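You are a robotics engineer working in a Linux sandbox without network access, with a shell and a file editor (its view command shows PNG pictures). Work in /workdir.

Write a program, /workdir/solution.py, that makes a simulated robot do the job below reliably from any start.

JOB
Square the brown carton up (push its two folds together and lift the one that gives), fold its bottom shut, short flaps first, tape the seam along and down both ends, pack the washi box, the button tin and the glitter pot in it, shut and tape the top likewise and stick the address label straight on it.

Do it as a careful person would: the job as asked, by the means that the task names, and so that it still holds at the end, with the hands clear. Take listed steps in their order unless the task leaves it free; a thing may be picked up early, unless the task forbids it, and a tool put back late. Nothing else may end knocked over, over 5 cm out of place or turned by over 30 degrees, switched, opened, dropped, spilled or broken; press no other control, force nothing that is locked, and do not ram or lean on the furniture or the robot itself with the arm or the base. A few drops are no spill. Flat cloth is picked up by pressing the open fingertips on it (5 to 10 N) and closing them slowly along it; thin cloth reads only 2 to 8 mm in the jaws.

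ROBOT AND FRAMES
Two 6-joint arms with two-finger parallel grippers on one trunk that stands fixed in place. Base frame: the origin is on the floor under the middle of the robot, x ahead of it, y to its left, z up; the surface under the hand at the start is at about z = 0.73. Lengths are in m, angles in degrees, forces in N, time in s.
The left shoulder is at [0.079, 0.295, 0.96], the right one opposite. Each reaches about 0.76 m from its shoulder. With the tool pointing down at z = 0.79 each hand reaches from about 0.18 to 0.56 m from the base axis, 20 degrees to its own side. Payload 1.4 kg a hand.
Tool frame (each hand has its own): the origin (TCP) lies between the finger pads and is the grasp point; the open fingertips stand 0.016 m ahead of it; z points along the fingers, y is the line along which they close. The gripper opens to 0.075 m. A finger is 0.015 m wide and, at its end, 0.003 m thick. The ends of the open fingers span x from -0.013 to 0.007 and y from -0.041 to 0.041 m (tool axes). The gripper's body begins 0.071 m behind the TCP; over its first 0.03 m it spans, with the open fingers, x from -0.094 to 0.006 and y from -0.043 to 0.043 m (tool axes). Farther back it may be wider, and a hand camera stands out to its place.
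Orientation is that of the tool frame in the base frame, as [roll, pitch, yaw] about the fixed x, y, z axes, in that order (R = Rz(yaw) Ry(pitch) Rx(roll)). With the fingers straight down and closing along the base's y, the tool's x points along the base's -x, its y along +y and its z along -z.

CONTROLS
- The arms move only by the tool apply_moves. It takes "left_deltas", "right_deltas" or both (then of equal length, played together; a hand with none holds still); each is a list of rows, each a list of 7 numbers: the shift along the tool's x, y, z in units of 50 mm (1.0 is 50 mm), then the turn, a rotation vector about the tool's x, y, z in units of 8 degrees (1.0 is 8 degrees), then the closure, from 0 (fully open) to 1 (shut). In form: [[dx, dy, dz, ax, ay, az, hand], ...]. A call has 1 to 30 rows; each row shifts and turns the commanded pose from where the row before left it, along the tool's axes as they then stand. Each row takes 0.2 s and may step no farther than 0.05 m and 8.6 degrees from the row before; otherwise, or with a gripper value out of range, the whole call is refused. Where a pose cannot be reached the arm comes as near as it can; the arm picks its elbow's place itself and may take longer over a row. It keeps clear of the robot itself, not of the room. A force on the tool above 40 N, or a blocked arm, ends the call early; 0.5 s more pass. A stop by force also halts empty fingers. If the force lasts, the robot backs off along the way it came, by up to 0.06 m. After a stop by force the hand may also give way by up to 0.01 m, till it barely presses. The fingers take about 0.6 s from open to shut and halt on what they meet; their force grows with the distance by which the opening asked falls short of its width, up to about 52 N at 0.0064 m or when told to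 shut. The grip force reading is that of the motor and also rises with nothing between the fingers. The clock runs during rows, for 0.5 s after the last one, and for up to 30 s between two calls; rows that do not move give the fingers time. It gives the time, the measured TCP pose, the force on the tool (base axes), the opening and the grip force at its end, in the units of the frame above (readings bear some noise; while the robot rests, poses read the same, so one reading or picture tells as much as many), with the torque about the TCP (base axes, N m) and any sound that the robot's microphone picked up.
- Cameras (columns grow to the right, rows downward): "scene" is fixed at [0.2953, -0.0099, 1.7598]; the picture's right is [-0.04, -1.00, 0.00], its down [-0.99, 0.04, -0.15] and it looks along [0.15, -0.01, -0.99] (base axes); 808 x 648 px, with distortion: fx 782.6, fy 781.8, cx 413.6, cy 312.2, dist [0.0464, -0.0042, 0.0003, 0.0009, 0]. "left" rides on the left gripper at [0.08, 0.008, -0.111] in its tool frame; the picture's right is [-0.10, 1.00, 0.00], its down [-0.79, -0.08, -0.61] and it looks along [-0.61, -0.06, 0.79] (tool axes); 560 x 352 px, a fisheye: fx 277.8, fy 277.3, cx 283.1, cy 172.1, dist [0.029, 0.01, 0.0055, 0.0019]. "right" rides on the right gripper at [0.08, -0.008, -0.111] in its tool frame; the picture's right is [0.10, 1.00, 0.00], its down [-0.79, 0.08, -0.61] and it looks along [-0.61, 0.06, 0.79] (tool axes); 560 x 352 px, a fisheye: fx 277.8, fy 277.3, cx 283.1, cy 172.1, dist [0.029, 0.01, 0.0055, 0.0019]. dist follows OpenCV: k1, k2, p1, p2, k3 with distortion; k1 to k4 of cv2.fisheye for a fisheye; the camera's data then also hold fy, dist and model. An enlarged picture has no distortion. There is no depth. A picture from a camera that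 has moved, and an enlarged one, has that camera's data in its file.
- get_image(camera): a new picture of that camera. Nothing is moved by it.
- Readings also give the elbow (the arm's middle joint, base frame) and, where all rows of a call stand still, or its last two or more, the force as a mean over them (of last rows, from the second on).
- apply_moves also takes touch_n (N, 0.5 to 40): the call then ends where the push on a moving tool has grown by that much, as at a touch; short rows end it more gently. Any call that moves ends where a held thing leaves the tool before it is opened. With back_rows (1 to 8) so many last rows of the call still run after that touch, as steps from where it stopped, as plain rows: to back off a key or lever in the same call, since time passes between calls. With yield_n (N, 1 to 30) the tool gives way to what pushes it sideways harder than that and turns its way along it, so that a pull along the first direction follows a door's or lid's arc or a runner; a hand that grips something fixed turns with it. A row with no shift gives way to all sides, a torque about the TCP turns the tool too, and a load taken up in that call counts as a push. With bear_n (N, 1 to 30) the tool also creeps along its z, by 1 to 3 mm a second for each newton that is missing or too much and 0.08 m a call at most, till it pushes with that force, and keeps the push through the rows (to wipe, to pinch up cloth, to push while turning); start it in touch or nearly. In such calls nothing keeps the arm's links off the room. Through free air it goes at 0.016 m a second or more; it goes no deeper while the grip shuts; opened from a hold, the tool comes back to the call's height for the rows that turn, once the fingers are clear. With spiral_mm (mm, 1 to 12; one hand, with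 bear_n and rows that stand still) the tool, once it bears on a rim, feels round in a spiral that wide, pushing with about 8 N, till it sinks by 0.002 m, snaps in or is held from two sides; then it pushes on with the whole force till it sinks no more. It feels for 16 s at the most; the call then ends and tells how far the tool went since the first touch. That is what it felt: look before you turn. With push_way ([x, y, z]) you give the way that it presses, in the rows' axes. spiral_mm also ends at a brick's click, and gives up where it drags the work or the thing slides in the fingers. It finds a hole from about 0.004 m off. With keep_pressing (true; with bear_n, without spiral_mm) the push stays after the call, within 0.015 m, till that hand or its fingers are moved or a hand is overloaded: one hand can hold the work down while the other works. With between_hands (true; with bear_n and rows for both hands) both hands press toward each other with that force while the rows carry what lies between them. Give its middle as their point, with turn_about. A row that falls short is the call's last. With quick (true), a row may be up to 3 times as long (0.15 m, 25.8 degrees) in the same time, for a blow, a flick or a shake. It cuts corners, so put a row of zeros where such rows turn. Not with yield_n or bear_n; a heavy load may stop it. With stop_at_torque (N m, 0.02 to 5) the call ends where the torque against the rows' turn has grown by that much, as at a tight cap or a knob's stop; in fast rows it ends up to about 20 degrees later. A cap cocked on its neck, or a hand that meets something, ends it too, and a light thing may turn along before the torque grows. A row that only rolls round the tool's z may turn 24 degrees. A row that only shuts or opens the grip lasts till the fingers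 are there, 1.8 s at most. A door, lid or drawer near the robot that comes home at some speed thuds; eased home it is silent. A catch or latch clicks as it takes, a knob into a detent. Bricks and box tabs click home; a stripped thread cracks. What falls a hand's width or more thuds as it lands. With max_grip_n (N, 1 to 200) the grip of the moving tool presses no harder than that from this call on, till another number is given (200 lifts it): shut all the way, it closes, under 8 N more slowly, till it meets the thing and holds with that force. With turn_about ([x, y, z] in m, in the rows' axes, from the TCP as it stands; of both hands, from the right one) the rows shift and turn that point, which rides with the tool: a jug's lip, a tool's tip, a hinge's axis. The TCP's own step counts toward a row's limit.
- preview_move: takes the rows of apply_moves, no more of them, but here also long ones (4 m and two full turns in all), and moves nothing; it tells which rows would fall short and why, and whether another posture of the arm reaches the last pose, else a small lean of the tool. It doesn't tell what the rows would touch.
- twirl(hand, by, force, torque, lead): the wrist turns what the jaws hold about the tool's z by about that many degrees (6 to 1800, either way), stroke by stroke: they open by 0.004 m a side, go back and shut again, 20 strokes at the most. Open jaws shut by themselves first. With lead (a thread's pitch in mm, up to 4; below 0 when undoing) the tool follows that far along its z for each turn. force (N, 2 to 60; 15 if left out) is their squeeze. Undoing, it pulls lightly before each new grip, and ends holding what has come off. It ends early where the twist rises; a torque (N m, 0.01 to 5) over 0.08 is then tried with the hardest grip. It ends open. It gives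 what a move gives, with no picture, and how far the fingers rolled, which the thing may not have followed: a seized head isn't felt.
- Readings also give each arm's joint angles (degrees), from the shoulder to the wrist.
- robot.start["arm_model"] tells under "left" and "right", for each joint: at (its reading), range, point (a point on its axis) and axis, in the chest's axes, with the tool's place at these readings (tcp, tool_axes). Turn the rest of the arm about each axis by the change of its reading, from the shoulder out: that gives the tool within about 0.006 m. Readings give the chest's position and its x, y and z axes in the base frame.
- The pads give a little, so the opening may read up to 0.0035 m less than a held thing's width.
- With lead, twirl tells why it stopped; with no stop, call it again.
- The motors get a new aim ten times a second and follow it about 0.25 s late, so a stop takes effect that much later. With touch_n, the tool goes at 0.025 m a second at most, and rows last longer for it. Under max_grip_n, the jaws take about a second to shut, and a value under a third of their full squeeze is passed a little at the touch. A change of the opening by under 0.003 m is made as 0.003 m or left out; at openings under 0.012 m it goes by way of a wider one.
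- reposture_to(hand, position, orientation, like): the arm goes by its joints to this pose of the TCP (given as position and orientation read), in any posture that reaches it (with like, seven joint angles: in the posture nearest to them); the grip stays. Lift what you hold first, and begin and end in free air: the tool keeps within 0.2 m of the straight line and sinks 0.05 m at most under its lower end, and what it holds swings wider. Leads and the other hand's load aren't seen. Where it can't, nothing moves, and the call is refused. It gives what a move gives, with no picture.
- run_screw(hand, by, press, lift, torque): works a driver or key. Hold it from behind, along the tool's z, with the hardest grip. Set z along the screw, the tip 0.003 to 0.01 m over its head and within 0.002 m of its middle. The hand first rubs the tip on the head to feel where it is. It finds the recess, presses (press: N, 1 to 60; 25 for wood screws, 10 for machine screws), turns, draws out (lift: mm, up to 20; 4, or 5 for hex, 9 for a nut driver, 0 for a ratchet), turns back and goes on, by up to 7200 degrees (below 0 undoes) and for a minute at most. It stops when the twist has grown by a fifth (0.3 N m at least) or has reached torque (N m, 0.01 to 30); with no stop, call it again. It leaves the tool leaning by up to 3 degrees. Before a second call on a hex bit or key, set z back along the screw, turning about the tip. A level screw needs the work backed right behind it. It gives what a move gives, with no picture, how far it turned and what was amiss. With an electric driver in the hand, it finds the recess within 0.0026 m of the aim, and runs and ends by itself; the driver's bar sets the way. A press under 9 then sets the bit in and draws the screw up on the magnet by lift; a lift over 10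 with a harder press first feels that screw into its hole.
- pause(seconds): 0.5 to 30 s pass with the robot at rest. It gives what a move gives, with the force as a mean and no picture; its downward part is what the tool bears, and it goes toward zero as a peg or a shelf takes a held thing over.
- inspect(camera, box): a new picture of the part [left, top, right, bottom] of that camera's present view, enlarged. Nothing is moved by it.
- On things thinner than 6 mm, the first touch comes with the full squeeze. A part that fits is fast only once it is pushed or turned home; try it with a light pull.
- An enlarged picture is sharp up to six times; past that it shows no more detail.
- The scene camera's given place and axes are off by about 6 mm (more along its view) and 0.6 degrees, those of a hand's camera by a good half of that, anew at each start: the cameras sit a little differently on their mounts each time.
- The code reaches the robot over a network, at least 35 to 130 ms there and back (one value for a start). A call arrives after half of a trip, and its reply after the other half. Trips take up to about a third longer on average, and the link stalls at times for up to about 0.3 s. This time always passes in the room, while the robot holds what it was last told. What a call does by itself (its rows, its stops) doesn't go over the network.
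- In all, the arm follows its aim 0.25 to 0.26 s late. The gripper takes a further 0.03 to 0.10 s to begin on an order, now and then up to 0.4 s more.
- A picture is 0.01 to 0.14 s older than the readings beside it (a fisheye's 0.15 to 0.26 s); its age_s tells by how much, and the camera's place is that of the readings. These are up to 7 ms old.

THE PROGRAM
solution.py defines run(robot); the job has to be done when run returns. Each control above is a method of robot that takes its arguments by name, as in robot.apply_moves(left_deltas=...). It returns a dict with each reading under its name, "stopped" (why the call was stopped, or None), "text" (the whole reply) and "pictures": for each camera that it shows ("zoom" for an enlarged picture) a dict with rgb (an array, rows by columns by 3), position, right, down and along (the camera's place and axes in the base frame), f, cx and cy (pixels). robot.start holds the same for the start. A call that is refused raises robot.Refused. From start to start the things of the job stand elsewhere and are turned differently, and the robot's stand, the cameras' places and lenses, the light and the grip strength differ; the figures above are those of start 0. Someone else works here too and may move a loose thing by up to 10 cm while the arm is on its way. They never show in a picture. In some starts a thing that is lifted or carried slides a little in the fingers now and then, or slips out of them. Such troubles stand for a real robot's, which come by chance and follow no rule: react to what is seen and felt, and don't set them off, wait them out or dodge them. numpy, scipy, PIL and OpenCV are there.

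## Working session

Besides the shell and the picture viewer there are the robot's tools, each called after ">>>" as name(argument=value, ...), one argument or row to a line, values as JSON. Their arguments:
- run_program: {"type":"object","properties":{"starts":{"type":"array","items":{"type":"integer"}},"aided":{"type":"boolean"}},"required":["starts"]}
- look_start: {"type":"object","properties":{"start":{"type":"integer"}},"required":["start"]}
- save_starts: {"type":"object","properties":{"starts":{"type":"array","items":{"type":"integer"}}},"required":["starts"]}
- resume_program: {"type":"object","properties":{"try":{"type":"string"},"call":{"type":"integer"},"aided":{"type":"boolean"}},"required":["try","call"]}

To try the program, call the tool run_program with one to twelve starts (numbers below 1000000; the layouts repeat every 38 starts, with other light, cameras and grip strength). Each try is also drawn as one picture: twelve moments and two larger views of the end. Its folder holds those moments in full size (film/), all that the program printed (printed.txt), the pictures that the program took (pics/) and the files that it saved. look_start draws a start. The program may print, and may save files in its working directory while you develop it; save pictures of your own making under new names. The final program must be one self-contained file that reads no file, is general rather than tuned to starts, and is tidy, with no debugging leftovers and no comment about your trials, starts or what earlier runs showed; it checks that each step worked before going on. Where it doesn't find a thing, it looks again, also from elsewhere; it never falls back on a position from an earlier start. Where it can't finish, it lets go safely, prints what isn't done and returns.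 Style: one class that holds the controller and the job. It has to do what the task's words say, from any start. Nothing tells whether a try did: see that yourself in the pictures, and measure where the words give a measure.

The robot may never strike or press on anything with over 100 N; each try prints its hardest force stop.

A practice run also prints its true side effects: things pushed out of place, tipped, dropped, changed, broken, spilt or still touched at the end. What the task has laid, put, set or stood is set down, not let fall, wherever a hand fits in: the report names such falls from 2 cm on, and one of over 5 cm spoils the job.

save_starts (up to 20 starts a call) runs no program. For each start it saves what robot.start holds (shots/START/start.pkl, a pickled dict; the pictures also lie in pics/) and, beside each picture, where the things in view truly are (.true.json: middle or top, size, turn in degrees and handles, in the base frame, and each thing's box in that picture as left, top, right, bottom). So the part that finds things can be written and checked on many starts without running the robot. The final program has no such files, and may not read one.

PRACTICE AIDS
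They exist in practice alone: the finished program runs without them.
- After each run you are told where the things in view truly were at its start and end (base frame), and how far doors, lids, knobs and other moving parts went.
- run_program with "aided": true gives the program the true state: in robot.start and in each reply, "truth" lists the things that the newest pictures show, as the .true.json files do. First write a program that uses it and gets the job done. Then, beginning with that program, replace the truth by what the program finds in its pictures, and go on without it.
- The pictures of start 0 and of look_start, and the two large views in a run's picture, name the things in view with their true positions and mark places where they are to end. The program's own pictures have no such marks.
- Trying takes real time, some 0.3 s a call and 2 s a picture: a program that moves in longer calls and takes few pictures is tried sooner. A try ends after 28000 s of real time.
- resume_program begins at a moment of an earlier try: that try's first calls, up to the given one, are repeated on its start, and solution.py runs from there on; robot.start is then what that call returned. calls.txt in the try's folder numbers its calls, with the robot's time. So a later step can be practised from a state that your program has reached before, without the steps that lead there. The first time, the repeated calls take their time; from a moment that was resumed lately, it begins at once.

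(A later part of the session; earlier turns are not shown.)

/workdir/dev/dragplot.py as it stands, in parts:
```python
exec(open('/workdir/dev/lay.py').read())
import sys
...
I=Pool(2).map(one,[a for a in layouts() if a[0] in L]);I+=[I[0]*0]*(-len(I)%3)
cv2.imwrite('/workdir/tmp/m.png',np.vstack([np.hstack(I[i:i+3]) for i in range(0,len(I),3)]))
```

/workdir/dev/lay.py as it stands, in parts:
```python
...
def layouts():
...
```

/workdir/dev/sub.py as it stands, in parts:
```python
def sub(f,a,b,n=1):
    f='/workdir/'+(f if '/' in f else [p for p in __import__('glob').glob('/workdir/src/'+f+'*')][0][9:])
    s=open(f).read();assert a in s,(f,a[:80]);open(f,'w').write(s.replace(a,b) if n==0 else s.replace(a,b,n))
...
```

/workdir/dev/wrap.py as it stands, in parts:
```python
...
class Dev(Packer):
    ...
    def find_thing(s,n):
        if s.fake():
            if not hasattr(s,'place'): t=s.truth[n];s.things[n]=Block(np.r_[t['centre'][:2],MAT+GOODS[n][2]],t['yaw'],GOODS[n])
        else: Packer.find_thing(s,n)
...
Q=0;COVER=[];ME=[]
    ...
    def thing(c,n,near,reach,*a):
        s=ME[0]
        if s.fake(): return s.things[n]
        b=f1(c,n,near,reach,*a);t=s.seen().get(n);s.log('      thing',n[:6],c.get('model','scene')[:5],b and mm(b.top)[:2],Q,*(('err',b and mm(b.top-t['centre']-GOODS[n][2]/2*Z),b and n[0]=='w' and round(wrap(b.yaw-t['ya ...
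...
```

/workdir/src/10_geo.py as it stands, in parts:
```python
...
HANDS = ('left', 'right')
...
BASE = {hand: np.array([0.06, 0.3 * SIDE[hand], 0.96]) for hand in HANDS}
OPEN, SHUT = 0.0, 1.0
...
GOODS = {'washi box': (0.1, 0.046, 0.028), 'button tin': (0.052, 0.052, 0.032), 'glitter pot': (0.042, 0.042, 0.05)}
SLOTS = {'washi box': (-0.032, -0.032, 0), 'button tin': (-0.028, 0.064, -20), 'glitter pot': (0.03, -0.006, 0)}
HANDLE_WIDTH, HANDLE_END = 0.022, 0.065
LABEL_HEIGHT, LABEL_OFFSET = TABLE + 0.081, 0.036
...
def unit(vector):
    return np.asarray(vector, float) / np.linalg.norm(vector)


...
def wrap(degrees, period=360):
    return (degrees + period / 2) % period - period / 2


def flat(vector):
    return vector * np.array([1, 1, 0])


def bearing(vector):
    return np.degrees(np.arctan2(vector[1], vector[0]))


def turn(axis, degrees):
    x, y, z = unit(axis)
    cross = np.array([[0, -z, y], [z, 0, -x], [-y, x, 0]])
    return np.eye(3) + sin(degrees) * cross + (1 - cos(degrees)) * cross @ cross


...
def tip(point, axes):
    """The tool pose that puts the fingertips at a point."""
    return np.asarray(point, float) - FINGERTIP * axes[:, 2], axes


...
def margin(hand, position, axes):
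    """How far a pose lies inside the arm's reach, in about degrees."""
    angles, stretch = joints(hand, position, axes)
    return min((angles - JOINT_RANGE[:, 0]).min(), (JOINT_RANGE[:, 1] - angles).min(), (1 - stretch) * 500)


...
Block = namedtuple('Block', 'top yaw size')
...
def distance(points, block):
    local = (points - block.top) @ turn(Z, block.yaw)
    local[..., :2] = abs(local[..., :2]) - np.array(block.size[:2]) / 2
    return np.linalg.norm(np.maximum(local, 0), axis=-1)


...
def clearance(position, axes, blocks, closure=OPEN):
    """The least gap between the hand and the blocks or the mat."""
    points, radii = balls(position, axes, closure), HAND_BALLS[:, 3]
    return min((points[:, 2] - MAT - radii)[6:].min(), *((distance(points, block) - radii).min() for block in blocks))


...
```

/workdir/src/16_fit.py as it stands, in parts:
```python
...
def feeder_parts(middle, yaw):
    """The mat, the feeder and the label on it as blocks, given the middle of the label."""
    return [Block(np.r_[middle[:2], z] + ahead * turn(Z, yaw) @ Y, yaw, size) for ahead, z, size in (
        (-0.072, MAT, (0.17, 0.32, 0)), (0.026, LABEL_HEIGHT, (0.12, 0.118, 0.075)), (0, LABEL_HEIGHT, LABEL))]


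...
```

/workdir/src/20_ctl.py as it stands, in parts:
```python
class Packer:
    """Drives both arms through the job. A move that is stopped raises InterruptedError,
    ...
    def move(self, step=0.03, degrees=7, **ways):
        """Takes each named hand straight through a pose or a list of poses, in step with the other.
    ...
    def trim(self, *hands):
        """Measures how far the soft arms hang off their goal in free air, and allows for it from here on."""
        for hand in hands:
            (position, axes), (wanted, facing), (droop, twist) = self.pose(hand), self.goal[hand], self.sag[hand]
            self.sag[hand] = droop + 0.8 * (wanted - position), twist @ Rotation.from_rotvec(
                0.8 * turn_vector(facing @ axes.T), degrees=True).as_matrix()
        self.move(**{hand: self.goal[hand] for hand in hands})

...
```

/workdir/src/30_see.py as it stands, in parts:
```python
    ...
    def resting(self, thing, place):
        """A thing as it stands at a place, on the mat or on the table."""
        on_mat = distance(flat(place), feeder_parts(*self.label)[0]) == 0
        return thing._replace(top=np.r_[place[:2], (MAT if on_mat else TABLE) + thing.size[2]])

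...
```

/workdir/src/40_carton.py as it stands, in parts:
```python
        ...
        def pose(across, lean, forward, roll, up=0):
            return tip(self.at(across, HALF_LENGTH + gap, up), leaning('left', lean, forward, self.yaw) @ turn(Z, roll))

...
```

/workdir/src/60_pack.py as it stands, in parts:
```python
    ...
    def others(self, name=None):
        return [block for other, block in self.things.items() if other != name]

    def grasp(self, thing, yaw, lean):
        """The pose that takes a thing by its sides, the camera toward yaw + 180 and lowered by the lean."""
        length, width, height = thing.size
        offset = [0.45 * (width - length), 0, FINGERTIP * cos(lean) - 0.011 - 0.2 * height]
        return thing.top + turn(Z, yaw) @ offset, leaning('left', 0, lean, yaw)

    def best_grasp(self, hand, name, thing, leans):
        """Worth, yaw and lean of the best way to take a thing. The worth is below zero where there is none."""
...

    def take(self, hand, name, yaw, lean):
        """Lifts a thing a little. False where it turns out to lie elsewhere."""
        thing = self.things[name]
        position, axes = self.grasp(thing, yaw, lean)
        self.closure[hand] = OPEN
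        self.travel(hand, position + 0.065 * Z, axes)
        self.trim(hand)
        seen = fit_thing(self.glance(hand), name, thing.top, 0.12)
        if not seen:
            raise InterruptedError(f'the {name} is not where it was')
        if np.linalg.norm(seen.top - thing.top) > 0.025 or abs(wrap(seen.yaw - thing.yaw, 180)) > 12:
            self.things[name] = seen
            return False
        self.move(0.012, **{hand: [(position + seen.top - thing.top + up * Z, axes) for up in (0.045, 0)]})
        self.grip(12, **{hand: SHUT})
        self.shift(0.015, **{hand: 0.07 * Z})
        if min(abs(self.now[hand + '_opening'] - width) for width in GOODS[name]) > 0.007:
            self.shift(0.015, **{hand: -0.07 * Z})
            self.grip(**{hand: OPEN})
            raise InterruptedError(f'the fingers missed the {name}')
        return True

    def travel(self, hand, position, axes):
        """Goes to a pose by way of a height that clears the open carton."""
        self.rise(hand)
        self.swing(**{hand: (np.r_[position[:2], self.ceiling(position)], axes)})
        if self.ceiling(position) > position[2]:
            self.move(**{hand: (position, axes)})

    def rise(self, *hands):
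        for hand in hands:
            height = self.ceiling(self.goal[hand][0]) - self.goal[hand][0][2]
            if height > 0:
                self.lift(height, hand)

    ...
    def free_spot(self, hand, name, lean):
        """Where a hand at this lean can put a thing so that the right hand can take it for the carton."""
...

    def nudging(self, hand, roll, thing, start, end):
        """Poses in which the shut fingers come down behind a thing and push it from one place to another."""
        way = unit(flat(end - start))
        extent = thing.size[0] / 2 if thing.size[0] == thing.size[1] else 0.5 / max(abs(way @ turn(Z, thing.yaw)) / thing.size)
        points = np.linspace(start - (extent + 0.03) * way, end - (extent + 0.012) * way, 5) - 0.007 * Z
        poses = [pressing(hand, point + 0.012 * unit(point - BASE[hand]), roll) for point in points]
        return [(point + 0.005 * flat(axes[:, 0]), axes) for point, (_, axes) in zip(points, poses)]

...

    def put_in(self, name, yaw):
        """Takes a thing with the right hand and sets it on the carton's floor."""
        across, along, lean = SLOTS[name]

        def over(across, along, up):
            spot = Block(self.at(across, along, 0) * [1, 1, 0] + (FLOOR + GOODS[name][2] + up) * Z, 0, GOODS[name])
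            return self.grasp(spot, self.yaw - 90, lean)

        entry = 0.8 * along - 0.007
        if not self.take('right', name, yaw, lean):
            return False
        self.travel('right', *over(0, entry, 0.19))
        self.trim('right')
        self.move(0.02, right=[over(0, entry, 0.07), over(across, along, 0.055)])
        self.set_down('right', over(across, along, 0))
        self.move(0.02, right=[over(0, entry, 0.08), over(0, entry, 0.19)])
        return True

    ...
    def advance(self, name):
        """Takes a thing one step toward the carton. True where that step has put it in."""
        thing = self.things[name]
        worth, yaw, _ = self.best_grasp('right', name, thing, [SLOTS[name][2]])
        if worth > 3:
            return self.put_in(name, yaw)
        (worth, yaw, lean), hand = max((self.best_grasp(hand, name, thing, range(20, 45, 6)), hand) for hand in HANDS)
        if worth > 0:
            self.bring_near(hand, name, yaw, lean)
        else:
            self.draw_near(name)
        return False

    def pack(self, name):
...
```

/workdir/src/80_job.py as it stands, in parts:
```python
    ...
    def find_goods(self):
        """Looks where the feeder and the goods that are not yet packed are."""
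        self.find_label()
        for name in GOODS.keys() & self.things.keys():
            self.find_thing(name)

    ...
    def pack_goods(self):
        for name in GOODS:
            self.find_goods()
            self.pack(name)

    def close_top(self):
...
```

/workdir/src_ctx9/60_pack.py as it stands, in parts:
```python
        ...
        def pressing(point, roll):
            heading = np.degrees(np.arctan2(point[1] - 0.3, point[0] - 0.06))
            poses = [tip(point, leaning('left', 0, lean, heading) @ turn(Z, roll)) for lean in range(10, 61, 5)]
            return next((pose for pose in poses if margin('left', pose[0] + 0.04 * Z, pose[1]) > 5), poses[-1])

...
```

```bash
cd /workdir && cat dev/lay.py && cat > dev/layplot.py <<'E'
exec(open('/workdir/dev/lay.py').read())
import sys
from multiprocessing import Pool
def px(p): return (int(220-(p[1]-0.2)*500),int(420-(p[0]-0.05)*500))
def box(im,b,c):
    P=[px(b.top+turn(Z,b.yaw)@[i*b.size[0]/2,j*b.size[1]/2,0]) for i,j in((1,1),(1,-1),(-1,-1),(-1,1))];cv2.polylines(im,[np.array(P)],True,c,1)
def one(a):
    s,d=a;im=np.full((400,440,3),255,np.uint8)
    p=Packer.__new__(Packer);p.things=dict(d['things']);p.place=d['place'];p.yaw=15;p.edge=d['edge'];p.label=d['label']
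    p.things['carton']=Block(np.array([p.place[0],-0.34,.907]),0,(.177,.237,.1))
    for b in p.things.values(): box(im,b,(0,0,0))
    box(im,feeder_parts(*p.label)[0],(150,150,150))
    for r in (.48,.66):
        for h in HANDS: cv2.circle(im,px(BASE[h]),int(r*500),(0,160,0))
    cv2.line(im,px([p.edge,1]),px([p.edge,-1]),(0,0,0))
    o=f"{s:2d} "
    for n in GOODS:
        t=p.things[n];(w,y,l),h=max((p.best_grasp(h,n,t,range(20,45,6)),h) for h in HANDS)
        v=flat(t.top-BASE['left'])
        o+=f"{h[0]}{w:.0f} r{np.linalg.norm(v)*100:.0f}"+(f" a{wrap(t.yaw-bearing(v),180):.0f} " if n[0]=='w' else ' ')
        del p.things[n]
    cv2.putText(im,o,(5,390),0,.5,(0,0,0));print(o);return im
L=[int(a) for a in sys.argv[1:]]
I=Pool(2).map(one,[a for a in layouts() if a[0] in L]);I+=[I[0]*0]*(-len(I)%4)
cv2.imwrite('/workdir/tmp/m.png',np.vstack([np.hstack(I[i:i+4]) for i in range(0,len(I),4)]))
E
export OMP_NUM_THREADS=1; python3 dev/layplot.py 3 4 23 24 27 28 30 33 34 35
```

```text
exec(open('/workdir/dev/ds.py').read())
import glob;exec(''.join(open(f).read() for f in sorted(glob.glob('/workdir/src/[2-8]*.py'))))
def layouts():
    p='/workdir/tmp/layouts.pkl'
    if not os.path.exists(p):
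        L={}
        for s in range(58):
            c,T,_=shot(s)
            if 'address label' not in T or s%38 in L: continue
            e,w,l=find_room(c);t=T['address label'];L[s%38]=dict(edge=e,wall=tuple(w),leaflet=tuple(l),label=(np.r_[t['centre'][:2],LABEL_HEIGHT],t['yaw']))
        pickle.dump(L,open(p,'wb'))
    for s,d in sorted(pickle.load(open(p,'rb')).items()):
        m,y=d['label'];R=turn(Z,y);T={'wall':Block(*d['wall']),'leaflet':Block(*d['leaflet']),'feeder':Block(m+0.014*R@Y,y,(0.12,0.142,0.075))}
        for n,o,a in(('washi box',(0,-.202,0),-3),('button tin',(-.045,-.116,0),0),('glitter pot',(.045,-.117,0),0)): T[n]=Block(np.r_[(m+R@o)[:2],MAT+GOODS[n][2]],y+a,GOODS[n])
        nearest=min(T[n].top[1]-np.hypot(*T[n].size[:2])/2 for n in(*GOODS,'feeder'));front=np.array([d['edge'],np.clip(nearest-0.19,-0.21,-0.15),TABLE])
        d['place']=np.r_[np.clip(min(max(d['edge']+.15,.435),d['edge']+distance(front,T['leaflet'])-0.2),0.405,0.47),front[1:]];d['things']=T
        yield s,d
 3 l-1 r63 a-42 l6 r61 l17 r54 
 4 r-72 r66 a-80 r6 r59 l16 r57 
27 l-67 r67 a-59 l3 r63 l14 r58 
28 r-64 r63 a89 l12 r55 l17 r55 
23 l-74 r70 a-52 l-4 r67 l13 r60 
24 r-35 r66 a79 l12 r57 l13 r58 
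30 l-3 r56 a-71 l13 r51 l17 r47 
33 l-19 r61 a-61 l6 r57 l17 r52 
34 l-33 r57 a-78 l13 r51 l17 r48 
35 l-81 r62 a-80 l12 r55 l17 r53 
```

View /workdir/tmp/m.png

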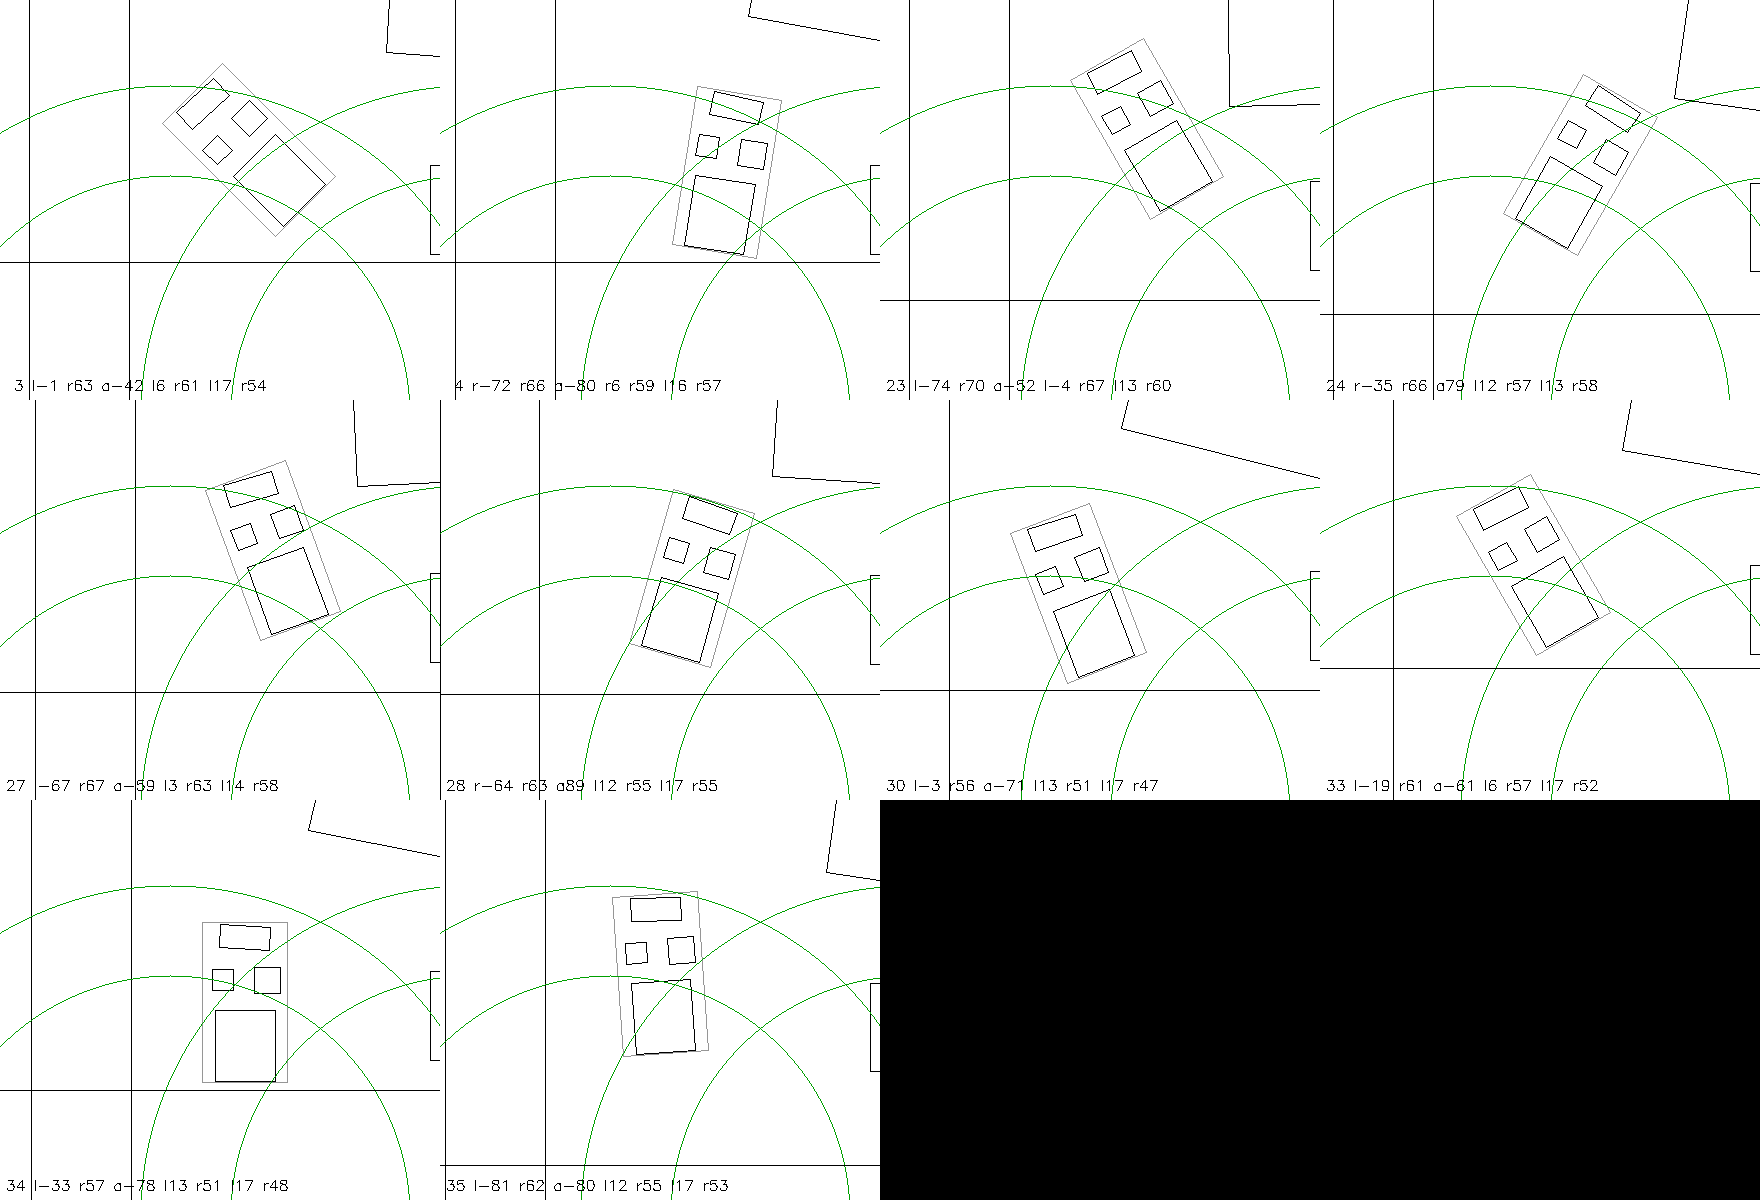

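```bash
cd /workdir && cat dev/sub.py && cat > tmp/e.py <<'E'
exec(open('/workdir/dev/sub.py').read())
s=open('/workdir/src/60_pack.py').read()
a=s.index('    def nudging(');b=s.index('    def put_in(')
s=s[:a]+'''    def finger_way(self, hand, roll, start, end):
        """Poses in which the shut fingers come up to a point on a thing's side and push it to another."""
        way, poses = unit(end - start), []
        for point in np.linspace(start - 0.015 * way, end, 4):
            axes = pressing(hand, point - 0.025 * way, roll)[1]
            overhang = PUSH_DEPTH * max(way @ axes[:, 2] / axes[2, 2], 0)
            poses.append(tip(point - (0.007 + overhang) * way, axes))
        return poses

    def pushes(self, name, thing):
        """The pushes that a hand can give a thing, each as hand and poses, with the thing as it would lie afterwards."""
        def room(push):
            hand, poses = push
            return min(min(clearance(*pose, blocks, SHUT), margin(hand, *pose) / 200, (pose[1][:, 0] @ way[:, 0] + 0.45) / 20,
                           -0.02 * pose[1][2, 2]) for pose in poses)

        (length, width, _), blocks, mat = thing.size, self.others(name), feeder_parts(*self.label)[0]
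        straight = product(range(0, 360, 90 if length > width else 30), [0], (0.035, 0.06))
        turning = product((90, 270) if length > width else (), (0.03, -0.03), [0.045])
        for heading, aside, far in (*straight, *turning):
            way = turn(Z, thing.yaw + heading)
            side = thing.top + way @ [-(width if heading % 180 else length) / 2, aside, -PUSH_DEPTH]
            moved = self.resting(thing._replace(yaw=thing.yaw - 1300 * aside), thing.top + (far - 0.75 * abs(aside)) * way[:, 0])
            spine = moved.top + np.outer([-0.5, 0, 0.5], (length - width) * turn(Z, moved.yaw) @ X)
            if (min(distance(spine, block).min() for block in blocks) > width / 2 + 0.012 and moved.top[0] > self.edge + 0.09
                    and distance(flat(moved.top), mat) >= min(distance(flat(thing.top), mat), length / 2)):
                push = max(((hand, self.finger_way(hand, roll, side, side + far * way[:, 0])) for hand in HANDS for roll in (-90, 0, 90)), key=room)
                if room(push) > 0:
                    yield push, moved

    def plan_push(self, name):
        """The first of a few pushes that bring a thing to where a hand can take it."""
        plans = [(0, self.things[name], None)]
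        for _ in range(4):
            plans = sorted(((self.best_reach(name, moved)[0], moved, first or push) for _, thing, first in plans
                            for push, moved in self.pushes(name, thing)), key=lambda plan: -plan[0])[:4] or plans
            if plans[0][0] > 8:
                break
        if not plans[0][2]:
            raise RuntimeError(f'the {name} is out of reach')
        return plans[0][2]

    def draw_near(self, name):
        """Pushes a thing that no hand can take a stretch nearer."""
        hand, poses = self.plan_push(name)
        self.closure[hand] = SHUT
        self.travel(hand, poses[0][0] + 0.04 * Z, poses[0][1])
        self.trim(hand)
        self.move(0.008, **{hand: poses + poses[-2:-1]})
        self.rise(hand)
        self.find_thing(name)

'''+s[b:]
open('/workdir/src/60_pack.py','w').write(s)
sub('60','''    def take(self, hand, name''','''    def best_reach(self, name, thing):
        """Worth, yaw, lean and hand of the best way to take a thing from afar."""
        return max((*self.best_grasp(hand, name, thing, range(20, 45, 6)), hand) for hand in HANDS)

    def take(self, hand, name''')
sub('60','''        (worth, yaw, lean), hand = max((self.best_grasp(hand, name, thing, range(20, 45, 6)), hand) for hand in HANDS)
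''','''        worth, yaw, lean, hand = self.best_reach(name, thing)
''')
sub('60','over(0, entry, 0.07), over(across, along, 0.055)','over(0, entry, 0.08), over(across, along, 0.065)')
sub('10','HANDLE_WIDTH, HANDLE_END','PUSH_DEPTH = 0.014\nHANDLE_WIDTH, HANDLE_END')
sub('80','''        for name in GOODS:
            self.find_goods()
            self.pack(name)
''','''        """Packs the goods in their order, but those within reach before one that lies behind them."""
        while rest := [name for name in GOODS if name in self.things]:
            self.find_goods()
            self.pack(next((name for name in rest if self.best_reach(name, self.things[name])[0] > 0), rest[-1]))
''')
E
python3 tmp/e.py && python3 - <<'E'
s=open('/workdir/dev/layplot.py').read()
a=s.index('    for n in GOODS:');b=s.index('    cv2.putText')
s=s[:a]+'''    import time;t0=time.time()
    while rest:=[n for n in GOODS if n in p.things]:
        n=next((n for n in rest if p.best_reach(n,p.things[n])[0]>0),rest[-1]);o+=n[0]+':'
        for _ in range(8):
            t=p.things[n];w,y,l,h=p.best_reach(n,t)
            if w>0: break
            try: h,Q=p.plan_push(n)
            except RuntimeError: o+='XX';break
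            m=next(m for (hh,QQ),m in p.pushes(n,t) if np.allclose(QQ[-1][0],Q[-1][0]))
            o+=f"{h[0].upper()}{np.degrees(np.arccos(-Q[0][1][2,2])):.0f},";cv2.arrowedLine(im,px(Q[0][0]+.016*Q[0][1][:,2]),px(Q[-1][0]+.016*Q[-1][1][:,2]),(0,0,255));p.things[n]=m;box(im,m,(255,0,0))
        o+=f"{h[0]}{w:.0f} "
        if w>0 and p.free_spot(h,n,l)[0] is None: o+='NOSPOT'
        del p.things[n]
    o+=f" {time.time()-t0:.0f}s"
'''+s[b:]
open('/workdir/dev/layplot.py','w').write(s)
E
export OMP_NUM_THREADS=1; python3 dev/layplot.py 3 4 23 24 27 28 30 33 34 35
```

```text
def sub(f,a,b,n=1):
    f='/workdir/'+(f if '/' in f else [p for p in __import__('glob').glob('/workdir/src/'+f+'*')][0][9:])
    s=open(f).read();assert a in s,(f,a[:80]);open(f,'w').write(s.replace(a,b) if n==0 else s.replace(a,b,n))
def cut(f,a,b,new):
    f='/workdir/'+(f if '/' in f else [p for p in __import__('glob').glob('/workdir/src/'+f+'*')][0][9:])
    s=open(f).read();i=s.index(a);j=s.index(b,i+1) if b else len(s);open(f,'w').write(s[:i]+new+s[j:])
 3 b:l6 g:l17 w:L45,l16  4s
 4 b:r6 g:l16 w:L50,l5  9s
27 b:l3 g:l14 w:L50,l14  5s
28 b:l12 g:l17 w:L45,l14  5s
30 b:l13 g:l17 w:L25,l17  4s
33 b:l6 g:l17 w:L35,l16  4s
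23 g:l11 b:XXl-4 w:L65,L45,l8  23s
24 b:l12 g:l13 w:L40,r12  5s
34 b:l13 g:l17 w:L30,l17  3s
35 b:l12 g:l17 w:L40,l15  5s
```

View /workdir/tmp/m.png

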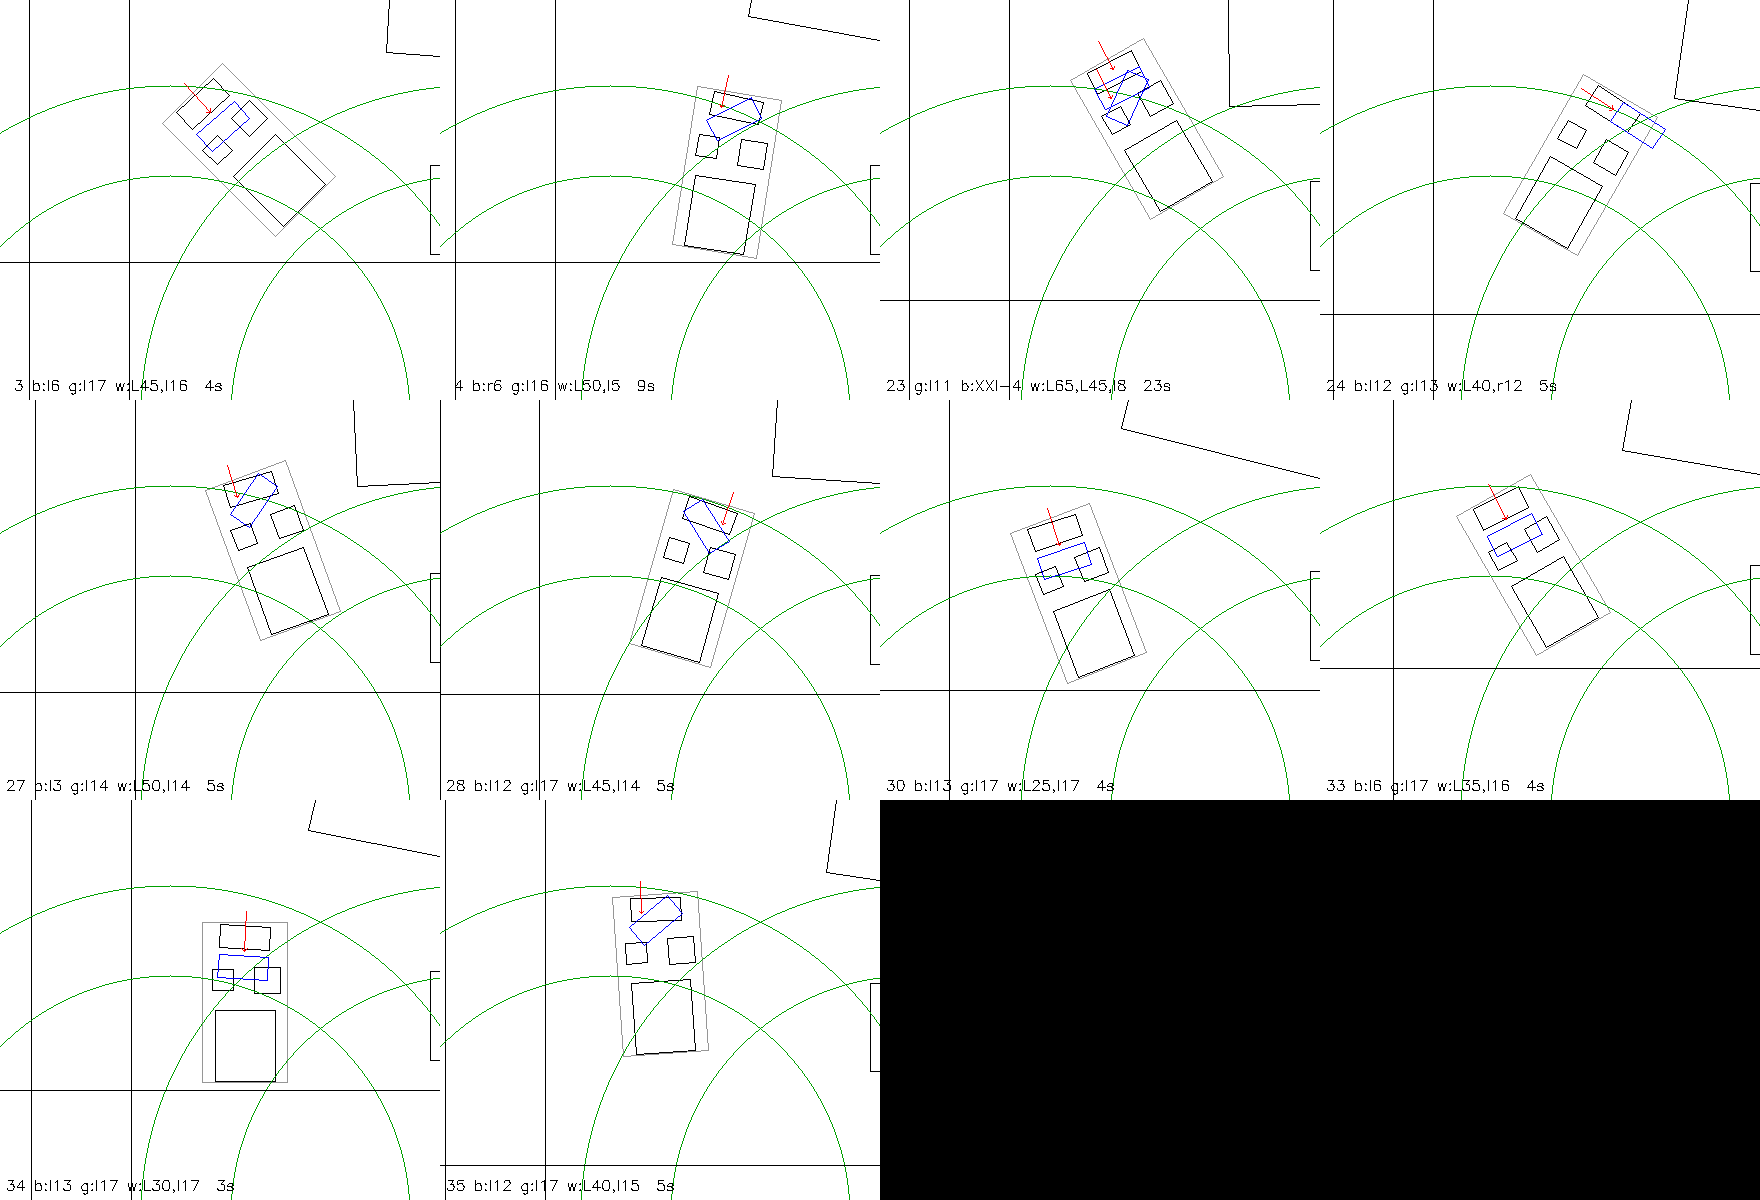

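```bash
cd /workdir && cat > tmp/t.py <<'E'
exec(open('/workdir/dev/lay.py').read())
d=dict(layouts())[23]
p=Packer.__new__(Packer);p.things=dict(d['things']);p.place=d['place'];p.yaw=15;p.edge=d['edge'];p.label=d['label']
p.things['carton']=Block(np.array([p.place[0],-0.34,.907]),0,(.177,.237,.1));del p.things['glitter pot']
n='button tin';t=p.things[n];B=p.others(n)
for lean in (38,44,47,50,53):
    print(lean,[(y,round(margin('left',*p.grasp(t,y,lean))),round(margin('left',p.grasp(t,y,lean)[0]+.07*Z,p.grasp(t,y,lean)[1])),round(1000*clearance(*p.grasp(t,y,lean),B)),round(1000*clearance(*p.grasp(t,y,lean),B[:1]))) for y in range(-42,-5,6)])
for h in range(0,360,30):
    w=turn(Z,h)@X;side=t.top-.026*w-.014*Z
    o=[]
    for roll in(-90,0,90):
        P=p.finger_way('left',roll,side,side+.035*w)
        o.append((round(1000*min(clearance(*q,B,SHUT) for q in P)),round(min(margin('left',*q) for q in P)),round(P[0][1][:,0]@w,1)))
    print(h,round(1000*min(distance(t.top+.035*w,b) for b in B))-26,o)
E
python3 tmp/t.py | sed 's/np.float64//g'
```

```text
38 [(-42, -27, -34, 11, 48), (-36, -22, -29, 4, 48), (-30, -20, -27, -3, 48), (-24, -18, -25, -12, 48), (-18, -17, -24, -20, 48), (-12, -18, -25, -20, 48), (-6, -20, -27, -20, 48)]
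44 [(-42, -7, -12, 8, 31), (-36, -2, -7, 6, 31), (-30, 2, -4, 0, 31), (-24, 4, -2, -9, 31), (-18, 4, -1, -19, 31), (-12, 3, -2, -20, 31), (-6, 1, -4, -20, 31)]
47 [(-42, 3, -2, 4, 23), (-36, 8, 3, 2, 23), (-30, 12, 7, -5, 23), (-24, 14, 9, -8, 23), (-18, 14, 10, -19, 23), (-12, 14, 9, -20, 23), (-6, 11, 7, -20, 23)]
50 [(-42, 12, 8, 1, 15), (-36, 17, 14, -2, 15), (-30, 21, 18, -10, 15), (-24, 23, 20, -10, 15), (-18, 24, 21, -18, 15), (-12, 23, 20, -20, 15), (-6, 21, 17, -20, 15)]
53 [(-42, 20, 18, -3, 6), (-36, 26, 24, -6, 6), (-30, 30, 28, -10, 6), (-24, 32, 30, -10, 6), (-18, 33, 31, -18, 6), (-12, 32, 30, -20, 6), (-6, 30, 27, -20, 6)]
0 7 [(-1, -7, (-0.3)), (-13, -7, (-0.8)), (-10, -6, (0.3))]
30 0 [(-8, 4, (-0.8)), (-11, -1, (-0.5)), (-10, 6, (0.8))]
60 5 [(-5, 12, (-1.0)), (-20, 7, (-0.1)), (-10, 15, (1.0))]
90 19 [(-13, 12, (-0.9)), (-20, 12, (0.3)), (-13, 14, (0.9))]
120 33 [(-12, 13, (-0.6)), (-20, 15, (0.4)), (-16, 14, (0.6))]
150 15 [(-5, 7, (-0.2)), (-24, 3, (0.4)), (-24, 7, (0.2))]
180 3 [(-5, 10, (0.3)), (-24, 5, (0.4)), (-24, 10, (-0.3))]
210 -2 [(-7, 17, (0.7)), (-15, 10, (0.4)), (-16, 16, (-0.7))]
240 3 [(-3, 15, (1.0)), (-12, 11, (0.2)), (-13, 13, (-1.0))]
270 18 [(-3, 6, (1.0)), (-14, 4, (-0.2)), (-10, 3, (-1.0))]
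300 36 [(-2, -1, (0.7)), (-16, -2, (-0.6)), (-10, -3, (-0.7))]
330 25 [(3, -6, (0.2)), (-15, -6, (-0.8)), (-10, -7, (-0.2))]
```

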